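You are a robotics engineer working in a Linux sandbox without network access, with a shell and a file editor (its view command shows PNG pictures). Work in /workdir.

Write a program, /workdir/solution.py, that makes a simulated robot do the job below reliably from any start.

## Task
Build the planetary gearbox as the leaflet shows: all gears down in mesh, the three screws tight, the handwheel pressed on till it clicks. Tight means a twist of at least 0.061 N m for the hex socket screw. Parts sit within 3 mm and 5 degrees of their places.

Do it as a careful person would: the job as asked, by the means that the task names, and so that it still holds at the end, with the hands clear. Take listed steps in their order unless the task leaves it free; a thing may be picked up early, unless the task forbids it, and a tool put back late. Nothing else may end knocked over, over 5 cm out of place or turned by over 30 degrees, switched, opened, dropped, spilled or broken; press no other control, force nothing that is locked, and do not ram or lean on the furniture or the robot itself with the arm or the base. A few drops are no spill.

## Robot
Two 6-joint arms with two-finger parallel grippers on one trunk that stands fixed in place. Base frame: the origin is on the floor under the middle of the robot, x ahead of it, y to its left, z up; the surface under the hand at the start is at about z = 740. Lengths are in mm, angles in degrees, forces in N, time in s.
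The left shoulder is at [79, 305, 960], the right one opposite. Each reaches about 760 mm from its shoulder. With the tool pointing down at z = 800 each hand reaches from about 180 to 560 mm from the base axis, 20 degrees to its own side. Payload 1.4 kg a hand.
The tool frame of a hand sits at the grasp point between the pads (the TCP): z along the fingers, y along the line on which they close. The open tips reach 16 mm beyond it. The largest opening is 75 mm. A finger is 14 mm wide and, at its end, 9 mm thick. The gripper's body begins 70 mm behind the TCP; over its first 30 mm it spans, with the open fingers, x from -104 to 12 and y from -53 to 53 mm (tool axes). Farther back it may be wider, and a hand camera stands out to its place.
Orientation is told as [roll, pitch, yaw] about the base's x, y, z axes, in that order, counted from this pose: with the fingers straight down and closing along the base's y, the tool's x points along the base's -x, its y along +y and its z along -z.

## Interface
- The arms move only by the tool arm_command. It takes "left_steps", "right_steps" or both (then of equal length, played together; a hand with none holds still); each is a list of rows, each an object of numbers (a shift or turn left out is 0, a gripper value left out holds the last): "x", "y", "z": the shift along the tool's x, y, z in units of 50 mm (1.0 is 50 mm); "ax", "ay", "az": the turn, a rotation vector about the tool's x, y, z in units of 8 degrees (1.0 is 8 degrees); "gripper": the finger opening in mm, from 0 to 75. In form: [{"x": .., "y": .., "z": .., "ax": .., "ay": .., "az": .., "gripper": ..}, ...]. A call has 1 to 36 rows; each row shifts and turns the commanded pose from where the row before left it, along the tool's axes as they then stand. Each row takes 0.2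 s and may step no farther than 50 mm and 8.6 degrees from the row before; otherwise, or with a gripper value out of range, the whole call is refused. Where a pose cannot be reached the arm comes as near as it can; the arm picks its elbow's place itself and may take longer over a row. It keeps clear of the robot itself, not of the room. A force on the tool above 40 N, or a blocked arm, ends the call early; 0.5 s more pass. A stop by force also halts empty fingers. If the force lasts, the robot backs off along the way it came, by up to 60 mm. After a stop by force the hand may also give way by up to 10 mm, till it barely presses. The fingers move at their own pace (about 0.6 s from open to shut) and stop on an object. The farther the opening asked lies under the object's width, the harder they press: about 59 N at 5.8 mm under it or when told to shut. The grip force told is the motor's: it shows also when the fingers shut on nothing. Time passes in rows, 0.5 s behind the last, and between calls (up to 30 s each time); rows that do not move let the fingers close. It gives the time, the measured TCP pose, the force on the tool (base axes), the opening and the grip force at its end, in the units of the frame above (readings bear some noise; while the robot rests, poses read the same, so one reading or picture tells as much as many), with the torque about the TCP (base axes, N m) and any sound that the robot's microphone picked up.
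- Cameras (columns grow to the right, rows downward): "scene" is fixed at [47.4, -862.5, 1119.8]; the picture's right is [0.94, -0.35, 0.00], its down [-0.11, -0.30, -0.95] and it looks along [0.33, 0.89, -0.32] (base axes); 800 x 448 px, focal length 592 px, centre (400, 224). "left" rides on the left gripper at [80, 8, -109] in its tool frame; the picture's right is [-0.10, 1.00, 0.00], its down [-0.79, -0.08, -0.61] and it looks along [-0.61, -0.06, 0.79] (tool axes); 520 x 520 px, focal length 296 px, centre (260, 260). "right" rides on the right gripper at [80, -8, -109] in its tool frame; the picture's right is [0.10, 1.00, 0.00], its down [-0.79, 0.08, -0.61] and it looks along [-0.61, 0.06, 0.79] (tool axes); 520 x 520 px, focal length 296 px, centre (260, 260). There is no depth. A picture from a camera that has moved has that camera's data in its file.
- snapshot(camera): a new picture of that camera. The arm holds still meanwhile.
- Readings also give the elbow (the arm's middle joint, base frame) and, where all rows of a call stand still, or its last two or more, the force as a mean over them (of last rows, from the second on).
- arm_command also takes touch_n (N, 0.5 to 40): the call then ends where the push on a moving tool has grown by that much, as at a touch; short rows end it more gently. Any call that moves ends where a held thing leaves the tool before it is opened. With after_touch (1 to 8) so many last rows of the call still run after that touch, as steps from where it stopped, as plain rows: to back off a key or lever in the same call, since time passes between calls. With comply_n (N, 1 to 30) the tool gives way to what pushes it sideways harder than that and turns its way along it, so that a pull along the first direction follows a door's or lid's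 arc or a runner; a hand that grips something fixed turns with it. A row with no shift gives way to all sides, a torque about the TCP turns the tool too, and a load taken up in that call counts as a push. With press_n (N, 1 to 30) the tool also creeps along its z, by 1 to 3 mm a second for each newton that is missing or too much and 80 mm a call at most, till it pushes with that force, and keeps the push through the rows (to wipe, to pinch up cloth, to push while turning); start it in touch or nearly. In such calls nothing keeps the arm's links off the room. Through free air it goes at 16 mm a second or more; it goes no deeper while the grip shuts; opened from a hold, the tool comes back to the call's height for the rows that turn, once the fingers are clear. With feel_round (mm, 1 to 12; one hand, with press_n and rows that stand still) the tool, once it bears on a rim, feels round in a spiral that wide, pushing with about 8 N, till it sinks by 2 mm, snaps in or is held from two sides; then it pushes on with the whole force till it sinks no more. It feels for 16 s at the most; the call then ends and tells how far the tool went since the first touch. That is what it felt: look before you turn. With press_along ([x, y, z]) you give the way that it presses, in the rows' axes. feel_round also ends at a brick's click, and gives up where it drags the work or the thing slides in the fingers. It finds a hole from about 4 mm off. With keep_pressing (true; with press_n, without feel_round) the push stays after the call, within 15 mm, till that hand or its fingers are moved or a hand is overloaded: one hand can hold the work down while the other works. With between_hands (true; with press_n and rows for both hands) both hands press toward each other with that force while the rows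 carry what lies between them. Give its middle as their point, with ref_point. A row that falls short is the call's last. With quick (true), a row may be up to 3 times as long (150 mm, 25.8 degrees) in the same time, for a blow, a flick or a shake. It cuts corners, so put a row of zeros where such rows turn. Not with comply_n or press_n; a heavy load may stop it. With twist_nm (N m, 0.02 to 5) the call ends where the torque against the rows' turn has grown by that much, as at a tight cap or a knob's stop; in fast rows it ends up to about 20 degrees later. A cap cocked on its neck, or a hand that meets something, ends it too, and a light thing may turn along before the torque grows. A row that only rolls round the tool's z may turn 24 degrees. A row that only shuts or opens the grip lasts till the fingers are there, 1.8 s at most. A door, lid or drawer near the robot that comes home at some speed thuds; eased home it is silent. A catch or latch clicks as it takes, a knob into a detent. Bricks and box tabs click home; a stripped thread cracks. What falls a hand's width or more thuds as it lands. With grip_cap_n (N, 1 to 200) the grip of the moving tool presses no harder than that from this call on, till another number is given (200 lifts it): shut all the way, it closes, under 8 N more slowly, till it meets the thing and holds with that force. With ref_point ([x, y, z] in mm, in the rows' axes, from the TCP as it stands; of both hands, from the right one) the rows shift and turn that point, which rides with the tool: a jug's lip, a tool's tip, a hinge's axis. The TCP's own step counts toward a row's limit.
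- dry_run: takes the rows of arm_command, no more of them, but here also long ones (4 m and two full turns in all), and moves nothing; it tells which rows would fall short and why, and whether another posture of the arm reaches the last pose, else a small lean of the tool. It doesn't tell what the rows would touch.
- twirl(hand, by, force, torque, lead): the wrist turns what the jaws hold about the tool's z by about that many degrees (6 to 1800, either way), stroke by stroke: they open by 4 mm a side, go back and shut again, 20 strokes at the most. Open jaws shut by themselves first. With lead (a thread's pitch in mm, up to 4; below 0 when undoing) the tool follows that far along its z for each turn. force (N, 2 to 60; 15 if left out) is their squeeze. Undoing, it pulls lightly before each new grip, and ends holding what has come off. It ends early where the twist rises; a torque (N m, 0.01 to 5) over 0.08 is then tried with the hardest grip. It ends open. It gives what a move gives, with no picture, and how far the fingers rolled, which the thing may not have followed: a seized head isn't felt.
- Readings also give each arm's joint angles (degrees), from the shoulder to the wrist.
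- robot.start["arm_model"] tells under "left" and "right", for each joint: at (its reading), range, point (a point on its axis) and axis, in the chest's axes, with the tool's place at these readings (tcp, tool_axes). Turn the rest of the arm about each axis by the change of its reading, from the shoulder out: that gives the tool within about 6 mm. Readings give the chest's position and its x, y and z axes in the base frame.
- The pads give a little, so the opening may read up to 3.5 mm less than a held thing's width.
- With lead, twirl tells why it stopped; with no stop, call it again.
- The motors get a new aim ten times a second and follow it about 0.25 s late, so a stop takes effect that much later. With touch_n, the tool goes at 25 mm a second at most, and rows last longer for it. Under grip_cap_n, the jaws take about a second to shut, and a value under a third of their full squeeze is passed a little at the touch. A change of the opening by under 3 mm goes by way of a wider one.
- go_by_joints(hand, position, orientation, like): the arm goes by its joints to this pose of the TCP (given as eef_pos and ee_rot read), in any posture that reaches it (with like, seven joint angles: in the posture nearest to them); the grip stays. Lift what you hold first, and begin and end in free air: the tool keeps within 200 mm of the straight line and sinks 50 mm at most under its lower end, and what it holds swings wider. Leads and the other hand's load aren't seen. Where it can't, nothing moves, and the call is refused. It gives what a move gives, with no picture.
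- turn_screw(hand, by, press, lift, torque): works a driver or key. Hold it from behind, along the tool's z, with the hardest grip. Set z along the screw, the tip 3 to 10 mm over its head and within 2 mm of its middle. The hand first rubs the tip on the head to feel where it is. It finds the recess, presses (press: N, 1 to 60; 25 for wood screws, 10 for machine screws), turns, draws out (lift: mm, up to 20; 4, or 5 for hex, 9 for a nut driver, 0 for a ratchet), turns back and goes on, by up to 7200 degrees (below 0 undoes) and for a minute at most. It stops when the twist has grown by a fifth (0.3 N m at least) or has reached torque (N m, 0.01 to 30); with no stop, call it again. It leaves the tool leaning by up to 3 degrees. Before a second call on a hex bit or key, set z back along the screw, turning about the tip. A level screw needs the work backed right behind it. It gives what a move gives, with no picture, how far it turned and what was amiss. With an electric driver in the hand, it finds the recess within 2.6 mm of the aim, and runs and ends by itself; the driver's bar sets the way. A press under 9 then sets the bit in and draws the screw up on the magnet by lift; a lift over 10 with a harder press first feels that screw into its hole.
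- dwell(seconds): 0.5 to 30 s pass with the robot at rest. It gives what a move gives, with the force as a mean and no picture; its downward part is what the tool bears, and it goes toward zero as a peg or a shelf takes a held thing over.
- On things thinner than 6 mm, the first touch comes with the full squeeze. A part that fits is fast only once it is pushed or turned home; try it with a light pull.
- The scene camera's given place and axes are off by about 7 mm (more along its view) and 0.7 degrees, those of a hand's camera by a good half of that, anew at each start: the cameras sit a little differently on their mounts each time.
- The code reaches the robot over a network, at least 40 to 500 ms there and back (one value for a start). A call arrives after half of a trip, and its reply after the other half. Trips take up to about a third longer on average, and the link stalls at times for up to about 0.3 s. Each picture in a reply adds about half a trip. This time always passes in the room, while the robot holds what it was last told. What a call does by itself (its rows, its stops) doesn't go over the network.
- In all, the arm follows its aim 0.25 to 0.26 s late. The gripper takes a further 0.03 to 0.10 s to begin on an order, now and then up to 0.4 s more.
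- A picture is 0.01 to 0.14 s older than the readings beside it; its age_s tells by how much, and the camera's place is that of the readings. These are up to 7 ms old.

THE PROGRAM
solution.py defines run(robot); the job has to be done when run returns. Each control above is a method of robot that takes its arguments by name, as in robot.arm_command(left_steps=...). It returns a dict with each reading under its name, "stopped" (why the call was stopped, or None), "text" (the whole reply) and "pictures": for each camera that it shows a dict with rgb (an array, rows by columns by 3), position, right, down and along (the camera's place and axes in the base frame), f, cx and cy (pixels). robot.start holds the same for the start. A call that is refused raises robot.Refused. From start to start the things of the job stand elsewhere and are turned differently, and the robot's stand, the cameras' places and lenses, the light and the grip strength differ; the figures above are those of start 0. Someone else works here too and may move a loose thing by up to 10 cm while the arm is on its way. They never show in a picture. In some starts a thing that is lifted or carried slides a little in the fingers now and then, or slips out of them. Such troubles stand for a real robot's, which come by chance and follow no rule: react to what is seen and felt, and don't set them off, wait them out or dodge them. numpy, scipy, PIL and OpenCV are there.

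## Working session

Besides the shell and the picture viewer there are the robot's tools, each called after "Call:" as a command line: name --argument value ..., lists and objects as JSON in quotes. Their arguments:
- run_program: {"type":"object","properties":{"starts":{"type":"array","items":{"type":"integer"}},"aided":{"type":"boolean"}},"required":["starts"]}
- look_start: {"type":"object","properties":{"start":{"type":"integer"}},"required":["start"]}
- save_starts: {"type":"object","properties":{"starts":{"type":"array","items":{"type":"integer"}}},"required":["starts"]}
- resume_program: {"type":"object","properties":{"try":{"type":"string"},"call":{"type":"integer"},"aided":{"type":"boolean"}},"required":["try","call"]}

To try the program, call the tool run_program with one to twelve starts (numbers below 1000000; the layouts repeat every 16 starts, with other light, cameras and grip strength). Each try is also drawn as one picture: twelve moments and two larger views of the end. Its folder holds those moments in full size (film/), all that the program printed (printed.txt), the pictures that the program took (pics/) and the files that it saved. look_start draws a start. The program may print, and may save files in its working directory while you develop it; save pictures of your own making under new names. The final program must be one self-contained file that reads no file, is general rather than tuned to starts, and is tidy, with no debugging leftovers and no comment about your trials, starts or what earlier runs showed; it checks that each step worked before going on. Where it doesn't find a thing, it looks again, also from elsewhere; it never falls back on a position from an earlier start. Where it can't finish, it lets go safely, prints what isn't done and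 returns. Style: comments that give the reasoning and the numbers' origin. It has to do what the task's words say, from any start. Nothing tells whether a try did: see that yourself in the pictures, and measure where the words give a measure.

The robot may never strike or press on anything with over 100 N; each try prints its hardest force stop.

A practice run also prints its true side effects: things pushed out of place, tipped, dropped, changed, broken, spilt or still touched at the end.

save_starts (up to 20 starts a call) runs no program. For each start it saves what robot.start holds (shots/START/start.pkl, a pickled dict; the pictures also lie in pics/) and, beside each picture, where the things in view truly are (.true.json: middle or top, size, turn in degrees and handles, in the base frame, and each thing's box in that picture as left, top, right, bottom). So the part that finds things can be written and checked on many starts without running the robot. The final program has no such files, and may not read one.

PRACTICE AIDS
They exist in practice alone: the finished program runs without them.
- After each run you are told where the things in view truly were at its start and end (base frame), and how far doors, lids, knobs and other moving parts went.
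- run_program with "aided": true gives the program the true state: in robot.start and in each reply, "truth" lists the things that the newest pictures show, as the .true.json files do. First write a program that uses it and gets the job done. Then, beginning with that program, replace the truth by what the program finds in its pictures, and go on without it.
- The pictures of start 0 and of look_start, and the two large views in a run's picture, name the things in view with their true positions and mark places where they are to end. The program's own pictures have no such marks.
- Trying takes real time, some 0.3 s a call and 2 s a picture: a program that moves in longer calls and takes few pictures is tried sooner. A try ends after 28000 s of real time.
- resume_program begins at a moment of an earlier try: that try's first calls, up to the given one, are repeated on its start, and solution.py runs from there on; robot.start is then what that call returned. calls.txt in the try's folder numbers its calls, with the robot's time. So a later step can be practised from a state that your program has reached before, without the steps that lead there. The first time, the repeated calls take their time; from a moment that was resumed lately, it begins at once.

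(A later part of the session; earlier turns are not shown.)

```bash
cd /workdir; cat src/40_hand.py src/50_room.py
```

```text
# ---------------------------------------------------------------- the arms
# Friction makes each joint stop short of its command (degrees, measured from the readings).
TRAIL_DOWN = np.array([0.35, 0.65, 0.35, -0.35, 0.0, 0.0])       # on a straight way down
TRAIL_UP = np.array([0.0, -0.8, -0.85, 0.6, 0.0, 0.0])
FRICTION = np.array([0.35, 0.72, 0.6, 0.47, 0.4, 0.4])           # half the difference between the two
SAG = np.array([0.0, -0.07, -0.25, 0.12, 0.0, 0.0])              # their mean
SWING_BACK = 1.0                # the first joint comes from this far aside, so that it always trails the same way
SWING_PLAY = 0.17               # its gear's play to either side, which the readings do not show
STIFFNESS = np.array([40.0, 40.0, 40.0, 10.0, 10.0, 10.0])      # N m per radian, from pressing on the bench
# The robot keeps the corners of the gripper's body and of its camera ahead of these x (found by dry runs).
BODY_CORNERS = np.array([[x, y, z] for x in (12, -104) for y in (-53, 53) for z in (-70, -100)] + [[96, 0, -122]], float)
BODY_LIMITS = np.array([174.0] * 8 + [112.0])
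STAND_FRONT, STAND_TOP = 172.0, 879.0       # lower down, the stand reaches farther out toward the camera


class Hand:
    """One arm. Poses given to and by it are true ones: the readings, corrected by the calibration."""

    def __init__(self, robot, name):
        self.robot, self.name = robot, name
        self.side = 1 if name == "right" else -1
        self.offsets, self.mount = np.zeros(6), camera_mount(self.side)
        self.fingers, self.sightings = None, []
        self.gains = np.ones(3, np.float32)     # they take out its camera's colour cast
        self.thing = self.hold = None       # the part that it holds, and the tool's pose in that part's frame
        self.first_hold = None              # that pose as the first picture showed it
        self.q, self.play, self.heard = None, 0.0, ""
        self.read(robot.start)
        self.aim = self.q.copy()            # the commanded joint angles
        self.trail = TRAIL_DOWN             # how far they lay beyond the readings after the last way down
        self.touching = False

    def read(self, reply):
        self.reply = reply
        axes = Rotation.from_euler("xyz", reply[self.name + "_ee_rot"], degrees=True).as_matrix() @ DOWN
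        q = inverse(Pose(reply[self.name + "_eef_pos"], axes), self.side)
        if q is None:
            q = np.delete(reply[self.name + "_joint angles"], 2)
        if self.q is not None:
            self.play = np.clip(q[0] - self.q[0], -SWING_PLAY, SWING_PLAY)
        q[0] -= self.play
        self.q = q
        self.opening = reply[self.name + "_opening"]
        self.force = np.array(reply[self.name + "_force"])
        self.heard += str(reply.get("heard") or "")
        note("  heard", reply["heard"]) if reply.get("heard") else 0
        return reply

    def true_pose(self, q):
        return forward(q + self.offsets, self.side)

    @property
    def pose(self):
        return self.true_pose(self.q)

    @property
    def part(self):
        """The pose of the held part."""
        return self.pose @ self.hold.inverse()

    def load(self, tool):
        """Solids that cover the held part, if any, with the tool at this pose."""
        return [] if self.thing is None else self.thing.kind.solids(tool @ self.hold.inverse(), 1)

    def holds(self):
        """Whether the part is still there; the pads give by up to 3.5 mm."""
        return self.opening > GRIPS[self.thing.kind].width - 4.5

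    def joints(self, pose):
        """The readings at which the tool truly has this pose, or None."""
        q = inverse(pose, self.side)
        return None if q is None else q - self.offsets

    def spare(self, pose):
        """How far a pose is from being out of reach: degrees of a joint, or half the mm to the robot's stand."""
        q = self.joints(pose)
        if q is None:
            return -90.0
        corners = forward(q, self.side).at(BODY_CORNERS)
        gaps = [*(corners[:, 0] - BODY_LIMITS), max(corners[-1, 0] - STAND_FRONT, corners[-1, 2] - STAND_TOP)]
        return min(leeway(q), float(min(gaps)) / 2)

    def outward(self, place):
        """The yaw at which the camera lies between this place and the arm's first axis."""
        return heading(place - shoulder(self.side))

    def look(self):
        return View(self, self.robot.snapshot(camera=self.name)["pictures"][self.name])

    def send(self, aims, grip=None, **options):
        """Command these joint angles one row each, in as many calls as it takes."""
        for first in range(0, len(aims), 36):
            rows, before, last = [], self.aim, forward(self.aim, self.side)
            for aim in aims[first:first + 36]:
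                pose = forward(aim, self.side)
                shift, turned = last.R.T @ (pose.p - last.p) / 50, turn_vector(last.R.T @ pose.R) / 8
                rows.append(dict(zip(("x", "y", "z", "ax", "ay", "az"), map(float, [*shift, *turned]))))
                if grip is not None:
                    rows[-1]["gripper"] = float(grip)
                last, self.aim = pose, np.array(aim)
            try:
                reply = self.read(self.robot.arm_command(**{self.name + "_steps": rows}, **options))
            except self.robot.Refused as refusal:
                self.aim = before
                raise Trouble(f"the robot refused a move ({refusal})") from refusal
            if reply["stopped"] or "short" in reply["text"]:
                self.aim = self.q.copy()        # the robot has set its commanded pose to the measured one
                note("  cut", reply["stopped"], [line[:200] for line in reply["text"].split("\n") if "short" in line]) if not (reply["stopped"] and "twist_nm" in options) else 0
                if reply["stopped"] and "twist_nm" not in options:
                    raise Trouble(reply["stopped"])
                break
        return reply

    def jump(self, aim):
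        """Command joint angles outright; rows only add to the last command, so their errors pile up."""
        pose = forward(aim, self.side)
        angles = Rotation.from_matrix(pose.R @ DOWN).as_euler("xyz", degrees=True)
        try:
            self.read(self.robot.go_by_joints(hand=self.name, position=pose.p.tolist(), orientation=angles.tolist(),
                                              like=np.insert(aim, 2, 0).tolist()))
            self.aim = np.array(aim)
        except self.robot.Refused:
            note("jump refused", aim)
            self.send(self.rows_to(self.aim, aim, 15.0))

    def rows_to(self, start, goal, step):
        """Joint angles on the way from one set to another, at most step mm and 8 degrees apart."""
        a, b = forward(start, self.side), forward(goal, self.side)
        way = [forward(start + (goal - start) * share, self.side) for share in np.linspace(0, 1, 9)]
        length = 8 * max(np.linalg.norm(u.p - v.p) for u, v in zip(way, way[1:]))
        angle = 8 * max(np.linalg.norm(turn_vector(u.R.T @ v.R)) for u, v in zip(way, way[1:]))
        count = int(np.ceil(max(length / step, angle / 8, 1)))
        aims = []
        for share in np.arange(1, count + 1) / count:
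            q = start + (goal - start) * share
            pose = forward(q, self.side)
            # Joint space never leaves the reach; short ways are made straight, long ones level.
            straight = a.p + (b.p - a.p) * share
            place = straight if flat(b.p - a.p) < 60 else np.append(pose.p[:2], straight[2])
            better = inverse(Pose(place, pose.R), self.side)
            aims.append(better if leeway(better) > 0 else q)
        return aims

    def go(self, *poses, step=30.0, grip=None, rest=1):
        """Move through these poses; friction leaves the tool up to about 8 mm short."""
        aims = [self.aim]
        for pose in poses:
            goal = self.joints(pose)
            if leeway(goal) < -2:
                raise Trouble("a place is out of reach")
            aims += self.rows_to(aims[-1], np.clip(goal, LOWEST, HIGHEST), step)
        return self.send(aims[1:] + [aims[-1]] * rest, grip)

    def set_grip(self, opening, **options):
        return self.send([self.aim], opening, **options)

    def toward(self, q, place):
        """Joint angles like q, but with the TCP at this place; the last two joints and the pitch are kept."""
        ways = np.array([[0, 0, 0, 0, 0, 0], [1, 0, 0, 0, 0, 0], [0, 1, 0, -1, 0, 0], [0, 0, 1, -1, 0, 0]], float)
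        for _ in range(5):
            places = self.true_pose(q + 0.01 * ways).p
            slopes = (places[1:] - places[0]).T * 100
            q = q + np.clip(np.linalg.lstsq(slopes, place - places[0], rcond=0.02)[0], -15, 15) @ ways[1:]
        return q

    def lifted(self, q, height):
        return self.toward(q, self.true_pose(q).p + UP * height)

    def descend(self, goal, beyond=0.0, height=32.0):
        """Come straight down to a pose, and go on beyond it unless something is in the way.

        The joints stick and slip in short moves. Only on a long, steady way down do they trail by the
        same amount each time, so each correction is made by going up and coming down again.
        """
        wanted = self.joints(goal)
        if leeway(wanted) < 0:
            raise Trouble("a place is out of reach")
        if self.touching or self.pose.p[2] < goal.p[2] + 5:
            self.rise(goal.p[2] + height / 2 - self.pose.p[2])
        aim = self.lifted(wanted, height) - [SWING_BACK, 0, 0, 0, 0, 0]
        for joint in (4, 5):
            error = wanted[joint] - self.q[joint]
            aim[joint] = wanted[joint] + np.sign(error) * FRICTION[joint] if abs(error) > 0.4 else self.q[joint]
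        self.jump(aim)
        # What the wrist's last joints still lack is made up for by the others.
        wanted[4:] = self.q[4:]
        wanted = self.toward(wanted, goal.p)
        heights = np.linspace(height, -beyond, 1 + int(np.ceil((height + beyond) / 3.5)))[1:]
        aims = [self.lifted(wanted, z) + self.trail for z in heights]
        self.send(aims + aims[-1:])
        self.touching = beyond > 0
        if not self.touching and self.pose.p[2] < goal.p[2] + 4:
            self.trail = self.trail + 0.6 * (self.aim - self.q - self.trail) * [1, 1, 1, 1, 0, 0]
            self.trail = TRAIL_DOWN + np.clip(self.trail - TRAIL_DOWN, -0.6, 0.6)

    def thrust(self, q, force):
        """How far the command must lie beyond these joint angles to push straight down with this force."""
        levers = (self.true_pose(q).p[2] - self.true_pose(q + 0.01 * np.eye(6)).p[:, 2]) / np.radians(0.01) / 1000
        return np.degrees(force * levers / STIFFNESS)

    def press(self, depth, force):
        """Go on straight down by this depth from where the tool stands, and push there."""
        wanted = self.lifted(self.q, -depth)
        aims = self.rows_to(self.aim, wanted + self.trail + self.thrust(wanted, force), 4.0)
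        self.touching = True
        return self.send(aims + aims[-1:])

    def follow(self, poses, push, **options):
        """Move through close poses with each joint's friction made up for, and push down meanwhile."""
        aims, last = [self.aim], self.q
        for pose in poses:
            q = self.joints(pose)
            if q is None:
                raise Trouble("a place is out of reach")
            lead = FRICTION * np.clip((q - last) / 0.15, -1, 1)
            aims += self.rows_to(aims[-1], q + SAG + lead + self.thrust(q, push), 20.0)
            last = q
        self.touching = True
        return self.send(aims[1:], **options)

    def swivel(self, centre, angles, push, **options):
        """Turn the tool about the upright through a point, by each of these angles from where it stands."""
        hold = Pose(centre).inverse() @ self.pose
        return self.follow([Pose(centre, rz(angle)) @ hold for angle in angles], push, **options)

    def rise(self, height, step=10.0, grip=None):
        """Go straight up from where the tool stands."""
        level = self.q + TRAIL_UP + [self.play, 0, 0, 0, 0, 0]
        aims = self.rows_to(self.aim, level, 15.0)
        self.touching = False
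        return self.send(aims + self.rows_to(level, self.lifted(level, max(height, 1)), step), grip)

    @property
    def twist(self):
        """The torque (N m) with which the work resists a clockwise turn; the wrist's friction is in it."""
        return float(self.reply[self.name + "_moment"][2])

    def ease(self):
        """Take the push off, without moving."""
        aim = self.q + 0.5 * self.trail
        return self.send(self.rows_to(self.aim, aim, 10.0))

# ---------------------------------------------------------------- free room

def along_line(corners, spacing):
    """Points on a chain of straight lines, at most spacing apart."""
    corners = np.array(corners, float)
    return np.vstack([np.linspace(a, b, 2 + int(np.linalg.norm(b - a) / spacing)) for a, b in zip(corners, corners[1:])])


@lru_cache(maxsize=64)
def gripper_points(*openings):
    """Points on the gripper's underside in the tool frame (from the description and from pictures)."""
    points = []
    for opening, sign in product(openings, (1, -1)):
        for tip, knee, root in ((0, 0, 0), (7, 10, 25)):
            edge = [(7, root, -53), (7, knee, -18), (6, tip, TIP), (-6, tip, TIP), (-21, tip, -1), (-62, knee, -38),
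                    (-100, knee, -66)]
            points.append((along_line(edge, 5) + [0, opening / 2, 0]) * [1, sign, 1])
    for z in (-68, -100):
        points.append(along_line([(12, -50, z), (12, 50, z), (-104, 50, z), (-104, -50, z), (12, -50, z)], 10))
    points.append(along_line([(-45, -50, -68), (-45, 50, -68)], 10))
    points.append(circle(90, -150, 36) - [TCP_FROM_WRIST[0], 0, 0])                 # the wrist's motor
    for y in (-18, 0, 18):                                                          # the camera on its bar
        points.append(along_line([(10, y / 2, -117), (64, y, -117), (80, y, -106), (96, y, -122)], 8))
    return np.vstack(points)


class Room:
    """What stands on the bench, as upright blocks with rounded corners, and the leaflets behind them."""

    def __init__(self, backdrop, base, board):
        self.backdrop, self.board = backdrop, board
        self.blocks = np.zeros((0, 8))
        self.add_base(base)
        self.add_board(board)

    def add(self, pose, top, radius=0.0, at=(0, 0), half=(0, 0), hollow=-1e3):
        """A block in the frame of a pose: a box of these half sizes, grown by radius, with a round hollow."""
        block = [*pose.at([*at, top]), np.radians(pose.yaw), *half, radius, hollow]
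        self.blocks = np.vstack([self.blocks, block])

    def add_part(self, kind, pose):
        if kind is KEEPER:
            for angle in POST_ANGLES:
                self.add(pose @ Pose([0, 0, 0], rz(angle)), kind.height, 8, (23, 0), (23, 0))
        elif kind is RING:
            self.add(pose, kind.height, kind.radius, hollow=46)
        elif kind is SUN:
            self.add(pose, 14, kind.radius)
            self.add(pose, kind.height, 5)
        else:
            self.add(pose, kind.height, kind.radius)

    def add_base(self, base):
        self.add(base, DISC_TOP, DISC_RADIUS)
        self.add(base, POST_TOP, 3)
        for angle in POST_ANGLES:
            self.add(base, POST_TOP, 4, polar(POST_CIRCLE, angle)[:2])

    def add_board(self, board):
        self.add(board, BOARD_TOP, 0, (-9, 71.5), (48, 104.5))
        self.add(board, HOLDER_TOP, 10.5)
        self.add(board, HANDLE_TOP, 0, half=(36, 10))
        for peg in PEGS:
            self.add(board, PEG_SHOULDER, 6, peg)
            self.add(board, PEG_TOP, 3.5, peg)

    def gaps(self, points, floor=0.0):
        """Distance from each point to the nearest thing that is higher than floor; below 0 inside it."""
        blocks = self.blocks[self.blocks[:, 2] > floor + 0.5]
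        x, y, top, yaw, half_x, half_y, radius, hollow = blocks.T
        dx, dy = points[:, :1] - x, points[:, 1:2] - y
        u = np.abs(dx * np.cos(yaw) + dy * np.sin(yaw)) - half_x
        v = np.abs(dy * np.cos(yaw) - dx * np.sin(yaw)) - half_y
        beside = np.hypot(np.maximum(u, 0), np.maximum(v, 0)) + np.minimum(np.maximum(u, v), 0) - radius
        beside, above = np.maximum(beside, hollow - np.hypot(dx, dy)), points[:, 2:] - top
        gaps = np.hypot(np.maximum(beside, 0), np.maximum(above, 0)) + np.minimum(np.maximum(beside, above), 0)
        # The leaflets lean back by about 32 degrees from the upright.
        before = np.interp(points[:, 1], *self.backdrop) - points[:, 0]
        return np.minimum(gaps.min(1), 0.85 * before + 0.53 * (points[:, 2] - TABLE))

    def on_board(self, place, margin=0.0):
        x, y, _ = self.board.inverse().at(place)
        return BOARD_SIDES[0] + margin < x < BOARD_SIDES[1] - margin and BOARD_SIDES[2] + margin < y < BOARD_SIDES[3] - margin

    def footing(self, tool, opening):
        """The height over the bench at which open fingertips meet the ground: one may come down on the board."""
        return BOARD_TOP * any(self.on_board(tool.at([0, side * (opening / 2 + 1), TIP]), 3) for side in (1, -1))

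    def hides(self, eye, thing):
        """Whether the key or its holder stands between a camera and a thing."""
        x, y, z = self.board.inverse().at(np.linspace(thing.at([0, 0, 7]), eye, 60)).T
        handle = (np.abs(x) < 42) & (np.abs(y) < 16) & (z > HANDLE_BOTTOM - 6) & (z < HANDLE_TOP + 6)
        return bool(np.any(handle | (np.hypot(x, y) < 14) & (z < HOLDER_TOP + 3)))

    def clearance(self, tool, openings, floor=0.0):
        """How free a gripper is at this pose. Its upper parts are less well known and must keep farther off."""
        points = gripper_points(*openings)
        return float(np.min(self.gaps(tool.at(points), floor) - 5 * ramp(points[:, 2], -20, -60)))


class Bench:
    """A map of where the views show bare wood, and where the white leaflets begin behind the parts."""
    STEP, MIDDLE, HALF = 5.0, Pose([600, 0, TABLE]), 700

    def __init__(self, views):
        def laid_flat(view, mask):
            return view.from_above(mask.astype(np.float32) * view.free, self.MIDDLE, self.HALF, self.STEP)
        seen = sum(laid_flat(view, view.free) for view in views)
        self.wood = sum(laid_flat(view, view.tinted(wood)) for view in views) / np.maximum(seen, 1)
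        paper = sum(laid_flat(view, view.tinted(white) > 0.9 * wood_level(view)) for view in views)
        ticks = np.arange(len(seen)) * self.STEP - self.HALF
        sheets = (paper > self.wood * seen) & (ticks + self.MIDDLE.p[0] > 400)
        sheets = cv2.morphologyEx(sheets.astype(np.uint8), cv2.MORPH_CLOSE, np.ones((7, 7)))
        sheets = cv2.morphologyEx(sheets, cv2.MORPH_OPEN, np.ones((15, 7)))         # wider than any part
        front = np.argmax(sheets, 1)
        # A leaflet stands on the bench; pale floor beyond the bench's end has no wood before it.
        standing = sheets.any(1) & (self.wood[np.arange(len(front)), front - 8] > 0.5)
        standing = cv2.blur(standing[:, None].astype(np.float32), (1, 21))[:, 0] > 0.45
        front = np.where(standing & sheets.any(1), ticks[front] + self.MIDDLE.p[0], 1200.0)
        self.backdrop = ticks, cv2.erode(front[:, None], np.ones((5, 1)))[:, 0] - self.STEP

    def bare(self, points):
        return np.nan_to_num(sample(self.wood, (points[..., :2] - self.MIDDLE.p[:2] + self.HALF) / self.STEP))
```

```bash
cd /workdir; cat src/55_grasp.py src/60_job.py
```

```text
# ---------------------------------------------------------------- grasps

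class Grip:
    """How a kind of part is held: where on the part, how wide it is there, and how high the fingertips end."""

    def __init__(self, width, tips, gap, at=0.0, ways=(0.0,), straddle=None):
        self.width, self.tips, self.at, self.ways = width, tips, at, ways
        self.opening = straddle or width + 2 * gap      # wide enough for the tips to reach the ground beside it


# at is the distance from the part's middle along its x; ways are the tool's yaws in the part's frame.
GRIPS = {
    BEARING: Grip(22, 0.5, 5),
    SUN: Grip(9.6, 16.5, 7, straddle=42),       # by the shaft: the teeth must stay free
    PLANET: Grip(39, 1.5, 6),                   # the pads close on two teeth each
    RING: Grip(10.5, 2, 7, 51.7, (90, -90)),    # by its wall; it is wider than the gripper
    KEEPER: Grip(16, 0.7, 6, 23),               # across an arm, with the hub toward the camera
    SCREW: Grip(8.5, 10.3, 7),                  # by the head
    LYING: Grip(8.5, 0.5, 7, -2.7, (0, 180)),   # by the head, so that the shank sticks out past the fingers
    HANDWHEEL: Grip(33, 1.5, 7),
}
LEANS = (0, 7, -7, 14, -14, 21, -21, 28, -28, 35, 42, 45, 48)
BUILDING_LEAN = 21              # with more, the camera sees too little of a seat
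LYING_LEAN = 42                 # with less, the gripper's body is in the way once a lying screw is upright
HOVER = 45.0


def tips_height(kind, lean):
    """How far above a part's underside the fingers end. A steep lean only moves a screw, and takes it deeper."""
    return 4.0 if kind is SCREW and lean > BUILDING_LEAN else GRIPS[kind].tips


def holding(kind, yaw, lean):
    """The tool's pose in a part's frame."""
    grip = GRIPS[kind]
    # A leaning finger ends in a corner 6.5 mm off its middle, and should meet the part 3 mm above that.
    height = tips_height(kind, lean) + TIP * np.cos(np.radians(lean)) + 6.5 * abs(np.sin(np.radians(lean)))
    back = (height - grip.tips - 3) * np.tan(np.radians(lean))
    return Pose(polar(-back, yaw, height) + [grip.at, 0, 0], tool_axes(yaw, lean))


def alike(kind, pose):
    """All the poses in which a part looks the same."""
    return [pose @ Pose([0, 0, 0], rz(angle)) for angle in np.arange(0, 360, kind.period or 10)]


def nearest_alike(kind, pose, yaw):
    return pose @ Pose([0, 0, 0], rz(yaw - pose.yaw + wrap(pose.yaw - yaw, kind.period or 1e-3)))


def within_reach(hand, pose):
    """High poses reach less far, so they are drawn in toward the shoulder."""
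    for _ in range(25):
        if leeway(hand.joints(pose)) > 1:
            break
        pose = pose.moved(polar(-8, hand.outward(pose.p)))
    return pose


def vantage(hand, target, swing, ahead, height, lean):
    """A pose from which the camera looks at a target; as near to the wanted one as the arm gets, or None."""
    yaw = hand.outward(target) + swing
    place = target + polar(ahead, yaw, height)
    for _ in range(40):
        pose = Pose(place, tool_axes(yaw, lean))
        if hand.spare(pose) > 5:
            return pose
        if leeway(hand.joints(pose)) > 5:
            place = place + [10, 0, 0]          # too near the robot's stand
        else:
            place = place - polar(10, hand.outward(place))
            lean = min(lean + 1.5, 25)
            yaw = heading(target - place + polar(110, yaw))
    return None


def cheapest(options, cost_of):
    """The lowest total cost and its option. Options come as (known part of the cost, option)."""
    best = np.inf, None
    for known, option in sorted(options, key=lambda pair: pair[0]):
        if known >= best[0] - 0.05:
            break
        cost = known + cost_of(option)
        if cost < best[0]:
            best = cost, option
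    return best


def twist(hand, tool):
    """What it costs to have the wrist turned away from its middle."""
    return 0.4 * (wrap(tool.yaw + 180 - hand.outward(tool.p)) / 90) ** 2


def effort(hand, room, tool, openings, floor):
    """How awkward a tool pose and the way down to it are; infinite where they are not possible."""
    spare = hand.spare(tool)
    if spare > 2:
        spare = min(spare, hand.spare(tool.moved(UP * (HOVER + 10))))
    if spare <= 2:
        return np.inf
    clear = room.clearance(tool, openings, floor)
    if clear < -1:
        return np.inf
    return 3 * ramp(spare, 14, 2) ** 2 + 6 * ramp(clear, 6, -1) ** 2


def best_pick(hand, room, thing, lean, way):
    """The least effort to take a thing with this lean, and the thing's pose that goes with it."""
    hold, grip = holding(thing.kind, way, lean), GRIPS[thing.kind]

    def cost_of(pose):
        tool = pose @ hold
        # A screw's head stands out over the board's edge, so a finger may rest on the board beside it.
        ledge = room.footing(tool, grip.opening) * (thing.kind is SCREW and lean <= BUILDING_LEAN)
        lowest = tool.moved(UP * (ledge - tips_height(thing.kind, lean)))
        cost = effort(hand, room, lowest, (grip.width, grip.opening), pose.p[2] + ledge) + ledge / 6
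        if cost < np.inf:
            cost += sum(0.7 * room.hides((tool @ hand.mount).p + UP * rise, pose) for rise in (0, HOVER))
        return cost
    return cheapest([(twist(hand, pose @ hold), pose) for pose in alike(thing.kind, thing.pose)], cost_of)


def viewpoint(hand, room, thing, tool, opening):
    """The pose nearest to this one from which the camera sees a thing past the key."""
    for swing, rise in sorted(product(range(-120, 121, 20), (0, 30, 60)), key=lambda step: abs(step[0]) + step[1]):
        pose = Pose(thing.p + UP * rise, rz(swing)) @ Pose(-thing.p) @ tool
        if not room.hides((pose @ hand.mount).p, thing) and (
                swing == rise == 0 or hand.spare(pose) > 3 and room.clearance(pose, (opening,)) > 12):
            return pose
    return tool


def best_place(hand, room, kind, seats, hold, floor=0.0):
    """The least effort to set a held part on one of these seats, and that seat as the part should lie."""
    openings = GRIPS[kind].width, GRIPS[kind].width + 7
    return cheapest([(twist(hand, pose @ hold), pose) for seat in seats for pose in alike(kind, seat)],
                    lambda pose: effort(hand, room, pose @ hold, openings, floor))


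def clear_way(hand, room, goal, opening, load=None):
    """Poses that lead the hand to a goal, as low as the things on the bench allow; load: points in the tool frame."""
    start = hand.pose
    points = gripper_points(opening)[::3]
    points = points if load is None else np.vstack([points, load])
    ways = []
    for z in range(int(min(start.p[2], goal.p[2])), 975, 15):
        way = [within_reach(hand, Pose([*pose.p[:2], max(z, pose.p[2])], pose.R)) for pose in (start, goal)]
        if min(leeway(hand.joints(pose)) for pose in way) < -2:
            continue
        aims = hand.rows_to(hand.joints(way[0]), hand.joints(way[1]), 20)
        # On its way the tool sags by up to 12 mm and cuts the corners.
        clear = min(room.gaps(hand.true_pose(q).at(points) - UP * 12).min() for q in aims)
        if clear > 12:
            return way
        ways.append((clear, way))
    if not ways or max(clear for clear, _ in ways) < 0:
        raise Trouble("there is no clear way")
    return max(ways, key=lambda way: way[0])[1]

# ---------------------------------------------------------------- the bench

class Thing:
    """A part and where it is: on the bench, or once it is built in, in the base's frame."""

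    def __init__(self, kind, pose):
        self.kind, self.pose = kind, pose
        self.askew = False          # it does not lie flat, so it cannot be built in as it is taken
        self.turned = 0.0           # degrees that a screw has been driven in
        self.tight = False


# Wide pictures are taken from these places of the right hand (x, y, yaw); the left hand's are mirrored.
LOOKOUTS = ((250, -130, 25), (390, -90, 25), (440, -250, 0), (400, -400, -15), (250, -380, -10))
OTHER_LOOKOUTS = ((280, -230, 0), (310, -70, 50), (430, -150, -30), (470, -300, 45), (410, -430, 35), (300, -450, 15))


class Survey:
    """Calibrates the arms, and keeps track of where everything is."""

    def __init__(self, robot):
        self.robot = robot
        self.hands = [Hand(robot, "right"), Hand(robot, "left")]
        self.start_views = {hand: View(hand, robot.start["pictures"][hand.name]) for hand in self.hands}
        self.views = []                 # the wide pictures in which parts are looked for
        self.base = self.board = self.bench = self.area = None
        self.loose, self.built, self.failed_picks = [], [], []

    def placed(self, kind):
        return [thing for thing in self.built if thing.kind is kind]

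    def room(self, without=None):
        room = Room(self.bench.backdrop, self.base, self.board)
        for thing in self.loose:
            if thing is not without:
                room.add_part(thing.kind, thing.pose)
        for thing in self.built:
            if thing is not without:
                room.add_part(thing.kind, self.base @ thing.pose)
        return room

    def handle(self):
        """A solid that covers the key's handle."""
        return self.board.at(list(product((-39, 39), (-13, 13), (HANDLE_BOTTOM - 3, HANDLE_TOP + 3))))

    def dark_solids(self, thing):
        """Solids that cover what stands near a screw and could pass for a piece of it."""
        board = list(product(np.add(BOARD_SIDES[:2], (-2, 2)), np.add(BOARD_SIDES[2:], (-2, 2)), (0, BOARD_TOP)))
        solids = [self.handle(), self.board.at(board), self.board.at(np.vstack([circle(13, 0), circle(13, HOLDER_TOP)])),
                  self.base.at(np.vstack([circle(DISC_RADIUS + 2, 0), circle(DISC_RADIUS + 2, DISC_TOP)]))]
        near = [other for other in self.loose if other is not thing and flat(other.pose.p - thing.pose.p) < 100]
        return solids + [solid for other in near if other.kind is not KEEPER for solid in other.kind.solids(other.pose, 1.5)]

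    @staticmethod
    def parking(hand):
        return Pose([270, -380 * hand.side, 950], tool_axes(0))

    def park(self, hand):
        here = hand.pose
        if here.p[2] < 900:
            hand.go(within_reach(hand, Pose([*here.p[:2], 925], here.R)))
        hand.go(self.parking(hand), step=45, rest=0)

    def first_look(self, hand):
        """Wide pictures from the bench's near edge, where nothing tall stands; they also show the fingers."""
        views = [self.start_views[hand]]
        for x, y, yaw in ((265, 380, -10), (265, 260, 0), (275, 140, 15)):
            hand.go(Pose([x, -y * hand.side, 935], tool_axes(yaw * hand.side)), step=45, rest=2)
            views.append(hand.look())
        hand.gains = wood_gains(views)
        for view in views:
            view.balance(hand.gains)
        hand.fingers = views[0], finger_edges(views)
        calibrate([hand], Pose([0, 0, TABLE]))
        self.views += views
        return views

    def wide_look(self, hand, lookouts, height=945):
        """Pictures of the bench from above, with shut fingers, which hide less."""
        views = []
        for x, y, yaw in lookouts:
            pose = within_reach(hand, Pose([x, y * hand.side, height], tool_axes(yaw * hand.side, 3)))
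            hand.go(pose, step=45, grip=0, rest=2)
            views.append(hand.look())
        self.views += views
        return views

    def sight_base(self, view, near=None):
        """Add a view of the bare base to its hand's calibration, if it shows well."""
        view.update()
        place, score = spot_base(view, near, 260 if near is None else 120)
        base = fit_base(view, Pose(place), doubt=10, tilt_doubt=3, find_yaw=True) if score > 0.45 else None
        if base is None or base.posts_seen < 2 or base.rim_points < 45:
            return False
        view.hand.sightings.append((view.q, view.camera.inverse() @ base))
        self.base = calibrate([hand for hand in self.hands if hand.sightings], self.base or
                              Pose([*base.p[:2], TABLE], rz(base.yaw)))
        return True

    def study_base(self, hand):
        """Look at the base from several sides and heights, which tells the arm's joint offsets apart."""
        for swing, ahead, height, lean in ((0, 20, 170, 0), (-50, 40, 130, 0), (-85, 30, 90, 0), (0, 45, 90, 0),
                                           (50, 40, 130, 0), (85, 30, 90, 0), (0, -20, 150, 20)):
            pose = vantage(hand, self.base.p, swing, ahead, height, lean)
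            if pose is not None:
                hand.go(pose, grip=75, rest=2)
                self.views.append(hand.look())
                self.sight_base(self.views[-1], self.base.p)
                note("base", hand.name, swing, pose.p, len(hand.sightings), hand.offsets, self.base.p, self.base.yaw)

    def survey(self):
        """The readings are off by degrees, so both arms are first calibrated against the base and the parts."""
        self.park(self.hands[1])
        for hand in self.hands:
            any(self.sight_base(view) for view in self.first_look(hand)[::-1])
            if self.base is None and hand is self.hands[-1]:
                any(self.sight_base(view) for view in self.wide_look(hand, OTHER_LOOKOUTS))
            self.park(hand)
        if self.base is None:
            any(self.sight_base(view) for view in self.wide_look(self.hands[0], OTHER_LOOKOUTS))
        if self.base is None:
            raise Trouble("the base was not found")
        for hand in self.hands:
            self.study_base(hand)
            self.wide_look(hand, LOOKOUTS)
            self.park(hand)
        for view in self.views:
            view.update()
        keep("survey", dict(state=freeze(self), views=[frozen_view(v) for v in self.views]))
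        self.refine()
        self.bench = Bench(self.views)

    def refine(self):
        """Parts that show from several places carry the calibration over to the rest of the bench."""
        marks = []
        for kind in (SUN, PLANET, RING, KEEPER, SCREW, HANDWHEEL):
            for best in self.seen(kind, TABLE, 30)[:kind.count]:
                marks.append([(pose.view, pose.at([0, 0, kind.middle])) for pose in best.group if pose.share > 0.8])
        self.base = calibrate(self.hands, self.base, [mark for mark in marks if len(mark) > 1])
        for view in self.views:
            view.update()

    def seen(self, kind, z, within):
        return agree([pose for view in self.views for pose in sightings(view, kind, z)], within)

    def take_stock(self):
        """Find the board and the loose parts in the wide pictures."""
        bearings = self.seen(BEARING, TABLE + BOARD_TOP, 12)
        self.board = self.find_board(bearings[:3]) or self.board
        if self.board is None:
            raise Trouble("the board with the key was not found")
        self.loose = []
        for kind in sorted(PARTS, key=lambda kind: -kind.radius):
            found = [Thing(kind, pose) for pose in self.seen(kind, TABLE, 10 + kind.radius / 4)
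                     if self.plausible(kind, pose)]
            if kind is BEARING:
                found += [Thing(kind, pose) for pose in bearings if self.room().on_board(pose.p)]
            if kind is SCREW:
                found = [self.judged(thing) for thing in found[:12]]
            kept = []
            for thing in sorted(found, key=lambda thing: -thing.pose.weight * 0.3 ** self.failures_at(thing)):
                if all(flat(thing.pose.p - other.pose.p) > 12 for other in kept):
                    kept.append(thing)
            self.loose += kept[:kind.count - len(self.placed(kind))]
        if self.area is None:           # where the parts lay at first, the bench is known to be free for them
            self.area = cv2.convexHull(np.float32([thing.pose.p[:2] for thing in self.loose] + [self.base.p[:2]]))
        [note("stock", thing.kind.name, thing.pose.p, thing.pose.weight, thing.pose.yaw) for thing in self.loose]

    def judged(self, thing):
        """What a supposed screw turns out to be; one that many views showed counts for more."""
        kind, pose = judge_screw(self.views, thing.pose, self.dark_solids(thing))
        pose.weight *= min(0.5 + thing.pose.weight / 4, 1)
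        return Thing(kind, pose)

    def failures_at(self, thing):
        """How often nothing could be taken from a thing's place; it may only look like a part."""
        return sum(flat(place - thing.pose.p) < 12 for place in self.failed_picks)

    def plausible(self, kind, pose):
        """Pegs, holes and posts look like screws, but no part lies inside another thing."""
        return self.room().gaps(pose.at([[0, 0, 1.0]]))[0] > 0 and (kind.radius > 12 or len(pose.group) > 1)

    def find_board(self, bearings):
        """The board's pose, from the key's red handle and then from the board's own dark edges and pegs."""
        handles = self.seen(HANDLE, TABLE + HANDLE_BOTTOM, 25)
        if not handles or not (bearings or self.board):
            return None
        handle = handles[0]
        toward = self.board.at([0, 100, 0]) if self.board else np.median([pose.p for pose in bearings], 0)
        guess = Pose([*handle.p[:2], TABLE], rz(handle.yaw + (0 if handle.inverse().at(toward)[1] > 0 else 180)))
        corners = guess.at(np.column_stack([box(*BOARD_SIDES), np.zeros(4)]))
        views = [view for view in self.views if view.shows(corners).sum() > 2]
        fits = []
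        for view in sorted(views, key=lambda view: flat(view.camera.p - guess.p))[:4]:
            image, mask = view.tinted(dark), view.free_of([HANDLE.hull(handle)]).astype(np.float32)
            pose = BOARD.match(view, image, mask, guess, 20, 2.0, np.arange(-8, 8.1, 2))
            fits.append(BOARD.match(view, image, mask, pose, 3, 1.0, [-1, 0, 1]))
        fits = [pose for pose in fits if pose.score > 0.4]
        note("board", guess.p, guess.yaw, [(f.p, f.yaw, f.score) for f in fits])
        if not fits:
            return self.board or guess
        return Pose(np.median([pose.p for pose in fits], 0),
                    guess.R @ rz(np.median([wrap(pose.yaw - guess.yaw) for pose in fits])))

    def see_base(self, view, doubt=4.0, guess=None):
        """Correct the base's pose from a view; False if it is not there."""
        hidden, keepers, near = view.hand.load(view.tool), self.placed(KEEPER), guess or self.base
        covers = [thing.kind.hull(near @ thing.pose, 1.5) for thing in self.placed(RING) + keepers]
        base = fit_base(view, near, hidden + covers, doubt, posts=not keepers, find_yaw=guess is not None)
        note(" base", None if base is None else (base.p - self.base.p, wrap(base.yaw - self.base.yaw), base.R[:2, 2] * 57.3, base.rim_points, base.posts_seen))
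        if base is None or abs(base.p[2] - TABLE) > 8:
            return False
        yaw = base.yaw
        for keeper in keepers:          # it hides the posts, and tells the base's turn in their stead
            pose = KEEPER.fit(view, base @ keeper.pose, 2, hidden, any_yaw=False)
            if pose.score < 0.6 or abs(wrap(pose.yaw - base.yaw, 120)) > 3:
                pose = KEEPER.fit(view, base @ keeper.pose, 2, hidden)
            note(" keeper", (base.inverse() @ pose).p, wrap(pose.yaw - base.yaw, 120), pose.score, pose.share)
            if pose.score < 0.45:
                return False
            yaw = pose.yaw
        # The base looks the same every 120 degrees; it is taken to have turned the least.
        self.base = base @ Pose([0, 0, 0], rz(self.base.yaw + wrap(yaw - self.base.yaw, 120) - base.yaw))
        return True

    def find_base(self, views):
        """Look for the base in these views, also where it may have been pushed to."""
        spots = [(*spot_base(view, self.base.p, 130, laden=True), view) for view in views]
        for place, score, view in sorted(spots, key=lambda spot: -spot[1])[:4]:
            note(" spot", place - self.base.p, score)
            if score > 0.35 and self.see_base(view, 12, Pose(place, self.base.R)):
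                return True
        return False

    def look_again(self, closer):
        """Forget where the loose things were, and find them anew."""
        self.views = []
        for hand in self.hands:
            self.wide_look(hand, LOOKOUTS)
            self.wide_look(hand, OTHER_LOOKOUTS, 920 if closer else 945)
            self.park(hand)
        keep(f"look{int(self.hands[1].reply['time_s'])}", dict(state=freeze(self), views=[frozen_view(v) for v in self.views], built=[(t.kind.name, t.pose.p, t.pose.R) for t in self.built]))
        self.find_base(self.views)
        self.take_stock()
```

```bash
cd /workdir; sed -n 1,300p src/65_work.py
```

```text
# ---------------------------------------------------------------- the job
# Heights of a part's underside in the base's frame: at rest, where it has to find its seat's mouth,
# and where it first meets anything. They were read from the arm when parts touched there.
HEIGHTS = {
    BEARING: (10.7, 28.0, 28.0),        # on a collar; the post
    SUN: (10.7, 21.0, 21.0),            # on a collar; the pin
    PLANET: (10.9, 17.7, 28.0),         # on its bearing; that bearing's rim; the post
    RING: (10.0, 22.0, 25.0),           # on the disc; the planets' teeth
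    KEEPER: (26.5, 28.0, 48.7),         # the posts sink 1.5 mm into it; the sun's shaft
    SCREW: (28.5, 34.5, 34.5),          # on the mouth of a post's thread; the keeper
    HANDWHEEL: (39.0, 48.7, 48.7),      # clicked home; the sun's shaft
}
KEEPER_TOP = HEIGHTS[KEEPER][0] + KEEPER.height
# Where a part is aimed from try to try (mm along the camera's view and across it).
SEARCH = [(0, 0), (0, 0), (-0.7, 0), (0.7, 0), (0, 0.7), (0, -0.7), (-1.4, 0), (1.4, 0)]
PUSH = 4.0                      # N; enough to seat a part, and to keep the loose base from sliding
TOOTH_SEARCH = (0, 0, 0.2, -0.2, 0.4, -0.4, 0.1, -0.1, 0)       # shares of a pitch, after teeth stood on teeth
# An M5 screw goes 0.8 mm a turn, and its head of 5 mm starts 4 mm above the keeper: five turns.
PITCH, HEAD_HEIGHT, HEAD_GAP = 0.8, 5.0, 4.0
HEAD_GRIP = 2.0                 # the tips end this far under the felt top, which lies 0.6 mm too low
SCREW_OPENING, SCREW_SQUEEZE = 20.0, 3.0        # openings round the head; the second gives 30 to 50 N
TIGHT = 0.09                    # N m beyond the wrist's friction: the task's 0.061 with room for the reading's noise


class Job(Survey):
    mesh = 0.0                  # the turn, in the base's frame, at which a planet meshes

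    # ------------------------------------------------------------ moving parts

    def travel(self, hand, goal, opening=None):
        """Bring a hand to a pose over the bench, with the other one out of its way."""
        for other in self.hands:
            if other is not hand and flat(other.pose.p - self.parking(other).p) > 40:
                self.park(other)
        hand.trail = TRAIL_DOWN
        load = None if hand.thing is None else hand.thing.kind.hull(hand.hold.inverse())
        way = clear_way(hand, self.room(hand.thing), goal, round(max(hand.opening, opening or 0)), load)
        hand.go(way[0], step=20)
        hand.go(way[1], step=35, grip=opening)
        hand.go(goal, step=20)

    def refind(self, hand, thing, reach, any_yaw=False):
        """Take a picture and correct a loose thing's pose, unless the key is in the way."""
        if self.room().hides((hand.pose @ hand.mount).p, thing.pose):
            return
        view = hand.look()
        hidden = self.dark_solids(thing) if thing.kind.tint is dark else [self.handle()]
        pose = thing.kind.fit(view, thing.pose, reach, hidden, any_yaw)
        if any_yaw and thing.kind.tint is dark:         # a screw may have fallen over
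            kind, judged = judge_screw([view], pose, hidden, thing.kind)
            if kind is not thing.kind:
                thing.kind, pose = kind, kind.fit(view, judged, 2, hidden, any_yaw=False)
        note(" refind", thing.kind.name, pose.p - thing.pose.p, wrap(pose.yaw - thing.pose.yaw), pose.score, pose.share)
        snap(view, "find", thing.kind, pose)
        if pose.score < 0.55 or pose.share < 0.3:
            raise Trouble(f"the {thing.kind.name} is not where it was")
        thing.pose = nearest_alike(thing.kind, pose, thing.pose.yaw)
        if thing.kind is BEARING and self.room().on_board(thing.pose.p):
            self.see_pegs(view, thing, hidden + [BEARING.hull(thing.pose, 1)])

    def see_pegs(self, view, thing, hidden):
        """A bearing on the board may lie flat, sit on a peg or lean on a peg's shoulder."""
        board = BOARD.match(view, view.tinted(dark), view.free_of(hidden).astype(np.float32), self.board, 5, 1.0, [-1, 0, 1])
        if board.score > 0.45:
            self.board = board
        pegs = self.board.at([[*peg, 0] for peg in PEGS])
        top = view.locate(view.project(thing.pose.at([0, 0, BEARING.height])), TABLE + PEG_SHOULDER + BEARING.height)
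        if thing.pose.p[2] < TABLE + BOARD_TOP + 3 and min(map(flat, top - pegs)) < 6:
            thing.pose = Pose(top - UP * BEARING.height, thing.pose.R)
        # Lying flat, its middle is at least 17 mm from a peg's.
        thing.askew = 6 < min(map(flat, thing.pose.p - pegs)) < 16.5
        note(" pegs", min(map(flat, thing.pose.p - pegs)), thing.askew, board.score)

    def pick(self, hand, thing, lean, way):
        """Take a loose part; False if it turns out to lie otherwise than the grasp needs."""
        kind, grip, hold = thing.kind, GRIPS[thing.kind], holding(thing.kind, way, lean)
        over, tips = (thing.pose @ hold).moved(UP * HOVER), tips_height(kind, lean)
        footing = self.room().footing(over, grip.opening)
        lookout = viewpoint(hand, self.room(), thing.pose, over, grip.opening)
        self.travel(hand, lookout, grip.opening)
        # From behind its head, a lying screw does not show where it points.
        self.refind(hand, thing, 15, any_yaw=kind is not LYING or lean <= BUILDING_LEAN)
        if thing.kind is not kind:
            return False
        if np.linalg.norm(lookout.p - over.p) + abs(wrap(lookout.yaw - over.yaw)) > 1:
            self.travel(hand, (thing.pose @ hold).moved(UP * HOVER))
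        above = thing.pose.p[2] - TABLE - footing
        for _ in range(3):
            # The open tips touch the ground beside the part: that tells its height better than any picture.
            touch = (thing.pose @ hold).moved(-UP * (above + tips))
            hand.descend(touch, beyond=7, height=HOVER - 5)
            error = hand.pose.p[2] - touch.p[2]
            note(" touch", hand.pose.p - touch.p, turn_vector(hand.pose.R @ touch.R.T), hand.force)
            if abs(error) < 6:
                thing.pose = thing.pose.moved(UP * error)
            self.refind(hand, thing, 6 + lean / 7)
            if abs(error) < 6:
                break
        else:
            raise Trouble("something lies beside the " + kind.name)
        for _ in range(3):
            off = rz(-hand.pose.yaw) @ (hand.pose.p - (thing.pose @ hold).p)
            note(" at grasp", off)
            if abs(off[0]) < 2 and abs(off[1]) < min(grip.width / 6, 2.5) and abs(off[2]) < 2.2 + tips * (tips < 2):
                break
            hand.descend(thing.pose @ hold, height=30)
        if hand.touching:
            hand.ease()
        hand.set_grip(0)
        note(" shut", hand.opening, hand.reply[hand.name + "_finger_force"], ((thing.pose @ hold).inverse() @ hand.pose).p)
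        hand.thing, hand.hold, hand.first_hold = thing, thing.pose.inverse() @ hand.pose, None
        self.see_held(hand.look(), 8)
        self.draw_clear(hand)
        hand.rise(35)
        return True

    def draw_clear(self, hand):
        """A standing screw topples at a touch, so a part beside one is drawn away before it is lifted."""
        thing = hand.thing
        rim = thing.pose.at([[*point, 1.0] for layer in thing.kind.layers for point in along_line(layer[2][0], 4)])
        if all(min(map(flat, rim - other.pose.p)) > 10 for other in self.loose if other.kind is SCREW and other is not thing):
            return
        room = self.room(thing)
        shift = max(circle(8, 0, 16), key=lambda shift: room.gaps(rim + shift).min())
        note(" draw clear", shift, room.gaps(rim).min(), room.gaps(rim + shift).min())
        hand.follow([hand.pose.moved(shift * share) for share in np.linspace(0.2, 1, 5)], 0)

    def see_held(self, view, reach=6):
        """Correct the held part's place in the fingers."""
        hand = view.hand
        kind, before = hand.thing.kind, view.tool @ hand.hold.inverse()
        if not hand.holds():
            raise Trouble(f"the {kind.name} is not in the fingers")
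        pose = kind.fit(view, before, reach, [self.handle()], any_yaw=False)
        snap(view, "held", kind, pose)
        note(" held", (view.tool.inverse() @ pose).p, rz(-view.tool.yaw - 180) @ (pose.p - before.p), wrap(pose.yaw - before.yaw), pose.score, pose.share, hand.opening)
        if pose.score < 0.55 or pose.share < 0.3:
            return
        if hand.first_hold is not None:
            # A part that seems to have come toward the camera has slid down: it lies farther along the line of sight.
            first = view.tool @ hand.first_hold.inverse()
            sight = pose.at([0, 0, kind.middle]) - view.camera.p
            sight /= -sight[2]
            pose = pose.moved(sight * (pose.p[2] - first.p[2]))
            slid = (first.p - pose.p)[:2] @ sight[:2] / (flat(sight) ** 2 + 0.03)
            note("  SLID", slid) if slid > 1.8 else 0
            pose = pose.moved(sight * slid * (slid > 1.8))
        hand.hold = pose.inverse() @ view.tool
        hand.first_hold = hand.first_hold or hand.hold

    def let_go(self, hand):
        hand.ease()
        hand.set_grip(GRIPS[hand.thing.kind].width + 7)
        hand.thing = hand.hold = None
        hand.rise(50)

    def put_down(self, hand, taker=None):
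        """Set the held part on a free place of the bench; taker is the grasp that is to take it from there."""
        thing = hand.thing
        spot = self.free_spot(thing, hand, taker)
        self.travel(hand, (spot @ hand.hold).moved(UP * 35))
        self.see_held(hand.look())
        hand.descend(spot @ hand.hold, beyond=7)
        note(" put down", spot.p, hand.part.p - spot.p, hand.force)
        thing.pose, thing.askew = Pose([*hand.part.p[:2], TABLE], rz(hand.part.yaw)), False
        self.let_go(hand)
        if thing.kind is LYING:         # it may have rolled
            self.refind(hand, thing, 15, any_yaw=True)

    # ------------------------------------------------------------ planning

    def seats(self, kind):
        """Where a part of this kind may go next, in the base's frame; gears are turned so that they mesh."""
        # The ring turns 18/48 as far as a planet; a planet's tooth on its post's line meets a gap of the ring.
        axes = rz({PLANET: self.mesh, RING: self.mesh * 18 / 48}.get(kind, 0))
        rest = HEIGHTS[kind][0]
        places = [UP * rest] if kind.count == 1 else [polar(POST_CIRCLE, angle, rest) for angle in POST_ANGLES]
        return [Pose(place, axes) for place in places
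                if all(flat(thing.pose.p - place) > 10 for thing in self.placed(kind))]

    def best_seat(self, hand, room, kind, hold):
        if kind is LYING:
            kind, hold = SCREW, STOOD_UP.inverse() @ hold
        seats = [self.base @ seat for seat in self.seats(kind)]
        return best_place(hand, room, kind, seats, hold, self.base.p[2] + HEIGHTS[kind][0])

    def free_spot(self, thing, giver, taker):
        """A bare place among the parts where one hand can set a thing down and a given grasp take it again."""
        kind, room = thing.kind, self.room(thing)
        hand, lean, way = taker or (giver, 0, GRIPS[kind].ways[0])
        grid = np.array([[x, y, TABLE] for x in range(220, 560, 15) for y in range(-450, 450, 15)])
        gaps = room.gaps(grid + UP) - kind.radius
        bare = self.bench.bare(grid[:, None] + np.vstack([circle(kind.radius + 8, 0, 12), [[0, 0, 0]]])).mean(1)
        inside = np.array([cv2.pointPolygonTest(self.area, (float(x), float(y)), True) for x, y, _ in grid])
        reaches = [np.linalg.norm((grid - shoulder(arm.side))[:, :2], axis=1) for arm in (giver, hand)]
        rough = (4 * ramp(gaps, 45, 5) ** 2 + 3 * (1 - bare) + 3 * ramp(inside, 0, -40) + ramp(grid[:, 0], 280, 220)
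                 + 2 * ramp(reaches[0], 380, 520) + 3 * ramp(reaches[1], 380, 500)
                 + np.linalg.norm(grid - self.base.p, axis=1) / 400)
        rough[(gaps < 5) | (inside < -40) | (bare < 0.4)] = np.inf
        options = []
        while rough.min() < np.inf and len(options) < 150:
            best = int(np.argmin(rough))
            options += [(rough[best], Pose(grid[best], rz(yaw))) for yaw in np.arange(0, kind.period or 1, 30)]
            rough[np.linalg.norm(grid - grid[best], axis=1) < 40] = np.inf

        def cost_of(spot):
            cost = best_place(giver, room, kind, [spot], giver.hold)[0]
            return cost if cost == np.inf else cost + best_pick(hand, room, Thing(kind, spot), lean, way)[0]
        spot = cheapest(options, cost_of)[1]
        if spot is None:
            raise Trouble(f"there is no room to set the {kind.name} down")
        return best_place(giver, room, kind, [spot], giver.hold)[1]

    def plan(self, thing, relays):
        """The grasp (hand, lean, way) to take a part with, and the one that takes it over, if any.

        Where no grasp suits both its place and its seat, it is first set down where one does.
        """
        kind, room = thing.kind, self.room(thing)
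        grasps = list(product(self.hands, LEANS, GRIPS[kind].ways))
        if kind is LYING:
            fitting = [(((lean - 45) / 4) ** 2, (hand, lean, way)) for hand, lean, way in grasps if lean >= LYING_LEAN and not way]
        else:
            fitting = [((lean / 10) ** 2, (hand, lean, way)) for hand, lean, way in grasps if abs(lean) <= BUILDING_LEAN]

        @lru_cache(maxsize=None)
        def placing(hand, lean, way):
            return self.best_seat(hand, room, kind, holding(kind, way, lean))[0]

        @lru_cache(maxsize=None)
        def picking(hand, lean, way):
            return best_pick(hand, room, thing, lean, way)
        onto, taker = cheapest(fitting, lambda grasp: placing(*grasp))
        if taker is None:
            raise Trouble(f"no hand reaches the seat of the {kind.name}")
        direct, grasp = cheapest(fitting, lambda grasp: picking(*grasp)[0] + placing(*grasp))
        lift, giver = cheapest([((grasp[1] / 25) ** 2, grasp) for grasp in grasps], lambda grasp: picking(*grasp)[0])
        if giver is None:
            raise Trouble(f"no hand can take the {kind.name}")
        relay = direct > lift + onto + 3 * (1 + relays)
        grasp = giver if relay else grasp
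        note("==", kind.name, thing.pose.p, "relay" if relay else "direct", grasp[0].name, grasp[1], picking(*grasp)[0], onto, direct, lift, "t", max(hand.reply["time_s"] for hand in self.hands))
        thing.pose = picking(*grasp)[1]
        return grasp, taker if relay else None

    def fetch(self, thing):
        """Take a loose part so that it can be built in; tells the hand."""
        for relays in range(5):
            (hand, lean, way), taker = self.plan(thing, relays)
            self.failed_picks.append(thing.pose.p)
            picked = self.pick(hand, thing, lean, way)
            self.failed_picks.pop()
            if picked and taker is None and not thing.askew:
                return hand
            if picked:
                self.put_down(hand, taker)
        raise Trouble(f"the {thing.kind.name} could not be brought to its seat")

    # ------------------------------------------------------------ building

    def sighted(self, view, thing, reach):
        """A built part's pose as this view shows it, in the base's frame."""
        pose = self.base @ thing.pose
        hidden = view.hand.load(view.tool)
        for other in self.built:
            place = self.base @ other.pose
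            if other is not thing and other.kind is not BEARING and thing.kind in (SUN, PLANET) and (
                    other.kind is RING or flat(place.p - view.camera.p) < flat(pose.p - view.camera.p)):
                hidden = hidden + other.kind.solids(place)
        seen = thing.kind.fit(view, pose, reach, hidden)
        local = self.base.inverse() @ seen
        local.score, local.share = seen.score, seen.share
        snap(view, "after", thing.kind, seen) if reach > 3 else 0
        note(" built" if reach > 3 else "   gear", thing.kind.name, rz(self.base.yaw - view.tool.yaw - 180) @ (local.p - thing.pose.p), wrap(local.yaw - thing.pose.yaw, thing.kind.period or 1), seen.score, seen.share)
        return local

    def see_gears(self, view):
        """Note how the teeth stand. The gears turn together, so each one that shows tells it for all."""
        total = 0.02 * polar(1, self.mesh * 18)         # a tooth's pitch counts as a full turn here
        for gear in [] if self.placed(RING) else self.placed(SUN) + self.placed(PLANET):
            seen = self.sighted(view, gear, 1.5)
            # A planet turns 12/18 as far as the sun, the other way; a tooth of the sun meets its gap.
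            mesh = seen.yaw if gear.kind is PLANET else 10 - seen.yaw * 12 / 18
            total = total + polar(seen.share ** 3 * (seen.score > 0.75), mesh * 18)
            note("     mesh", wrap(mesh, 20))
        self.mesh = heading(total) / 18

    def approach(self, hand):
        """Carry the held part over its seat, which is told in the base's frame."""
        kind = hand.thing.kind
        for _ in range(3):
            seat = self.best_seat(hand, self.room(hand.thing), kind, hand.hold)[1]
            if seat is None:
                raise Trouble(f"the hand does not reach the seat of the {kind.name}")
            seat, before = self.base.inverse() @ seat, self.base
            self.travel(hand, (self.base @ Pose([*seat.p[:2], HEIGHTS[kind][2] + 36], seat.R)) @ hand.hold)
            view = hand.look()
            self.see_held(view)
```

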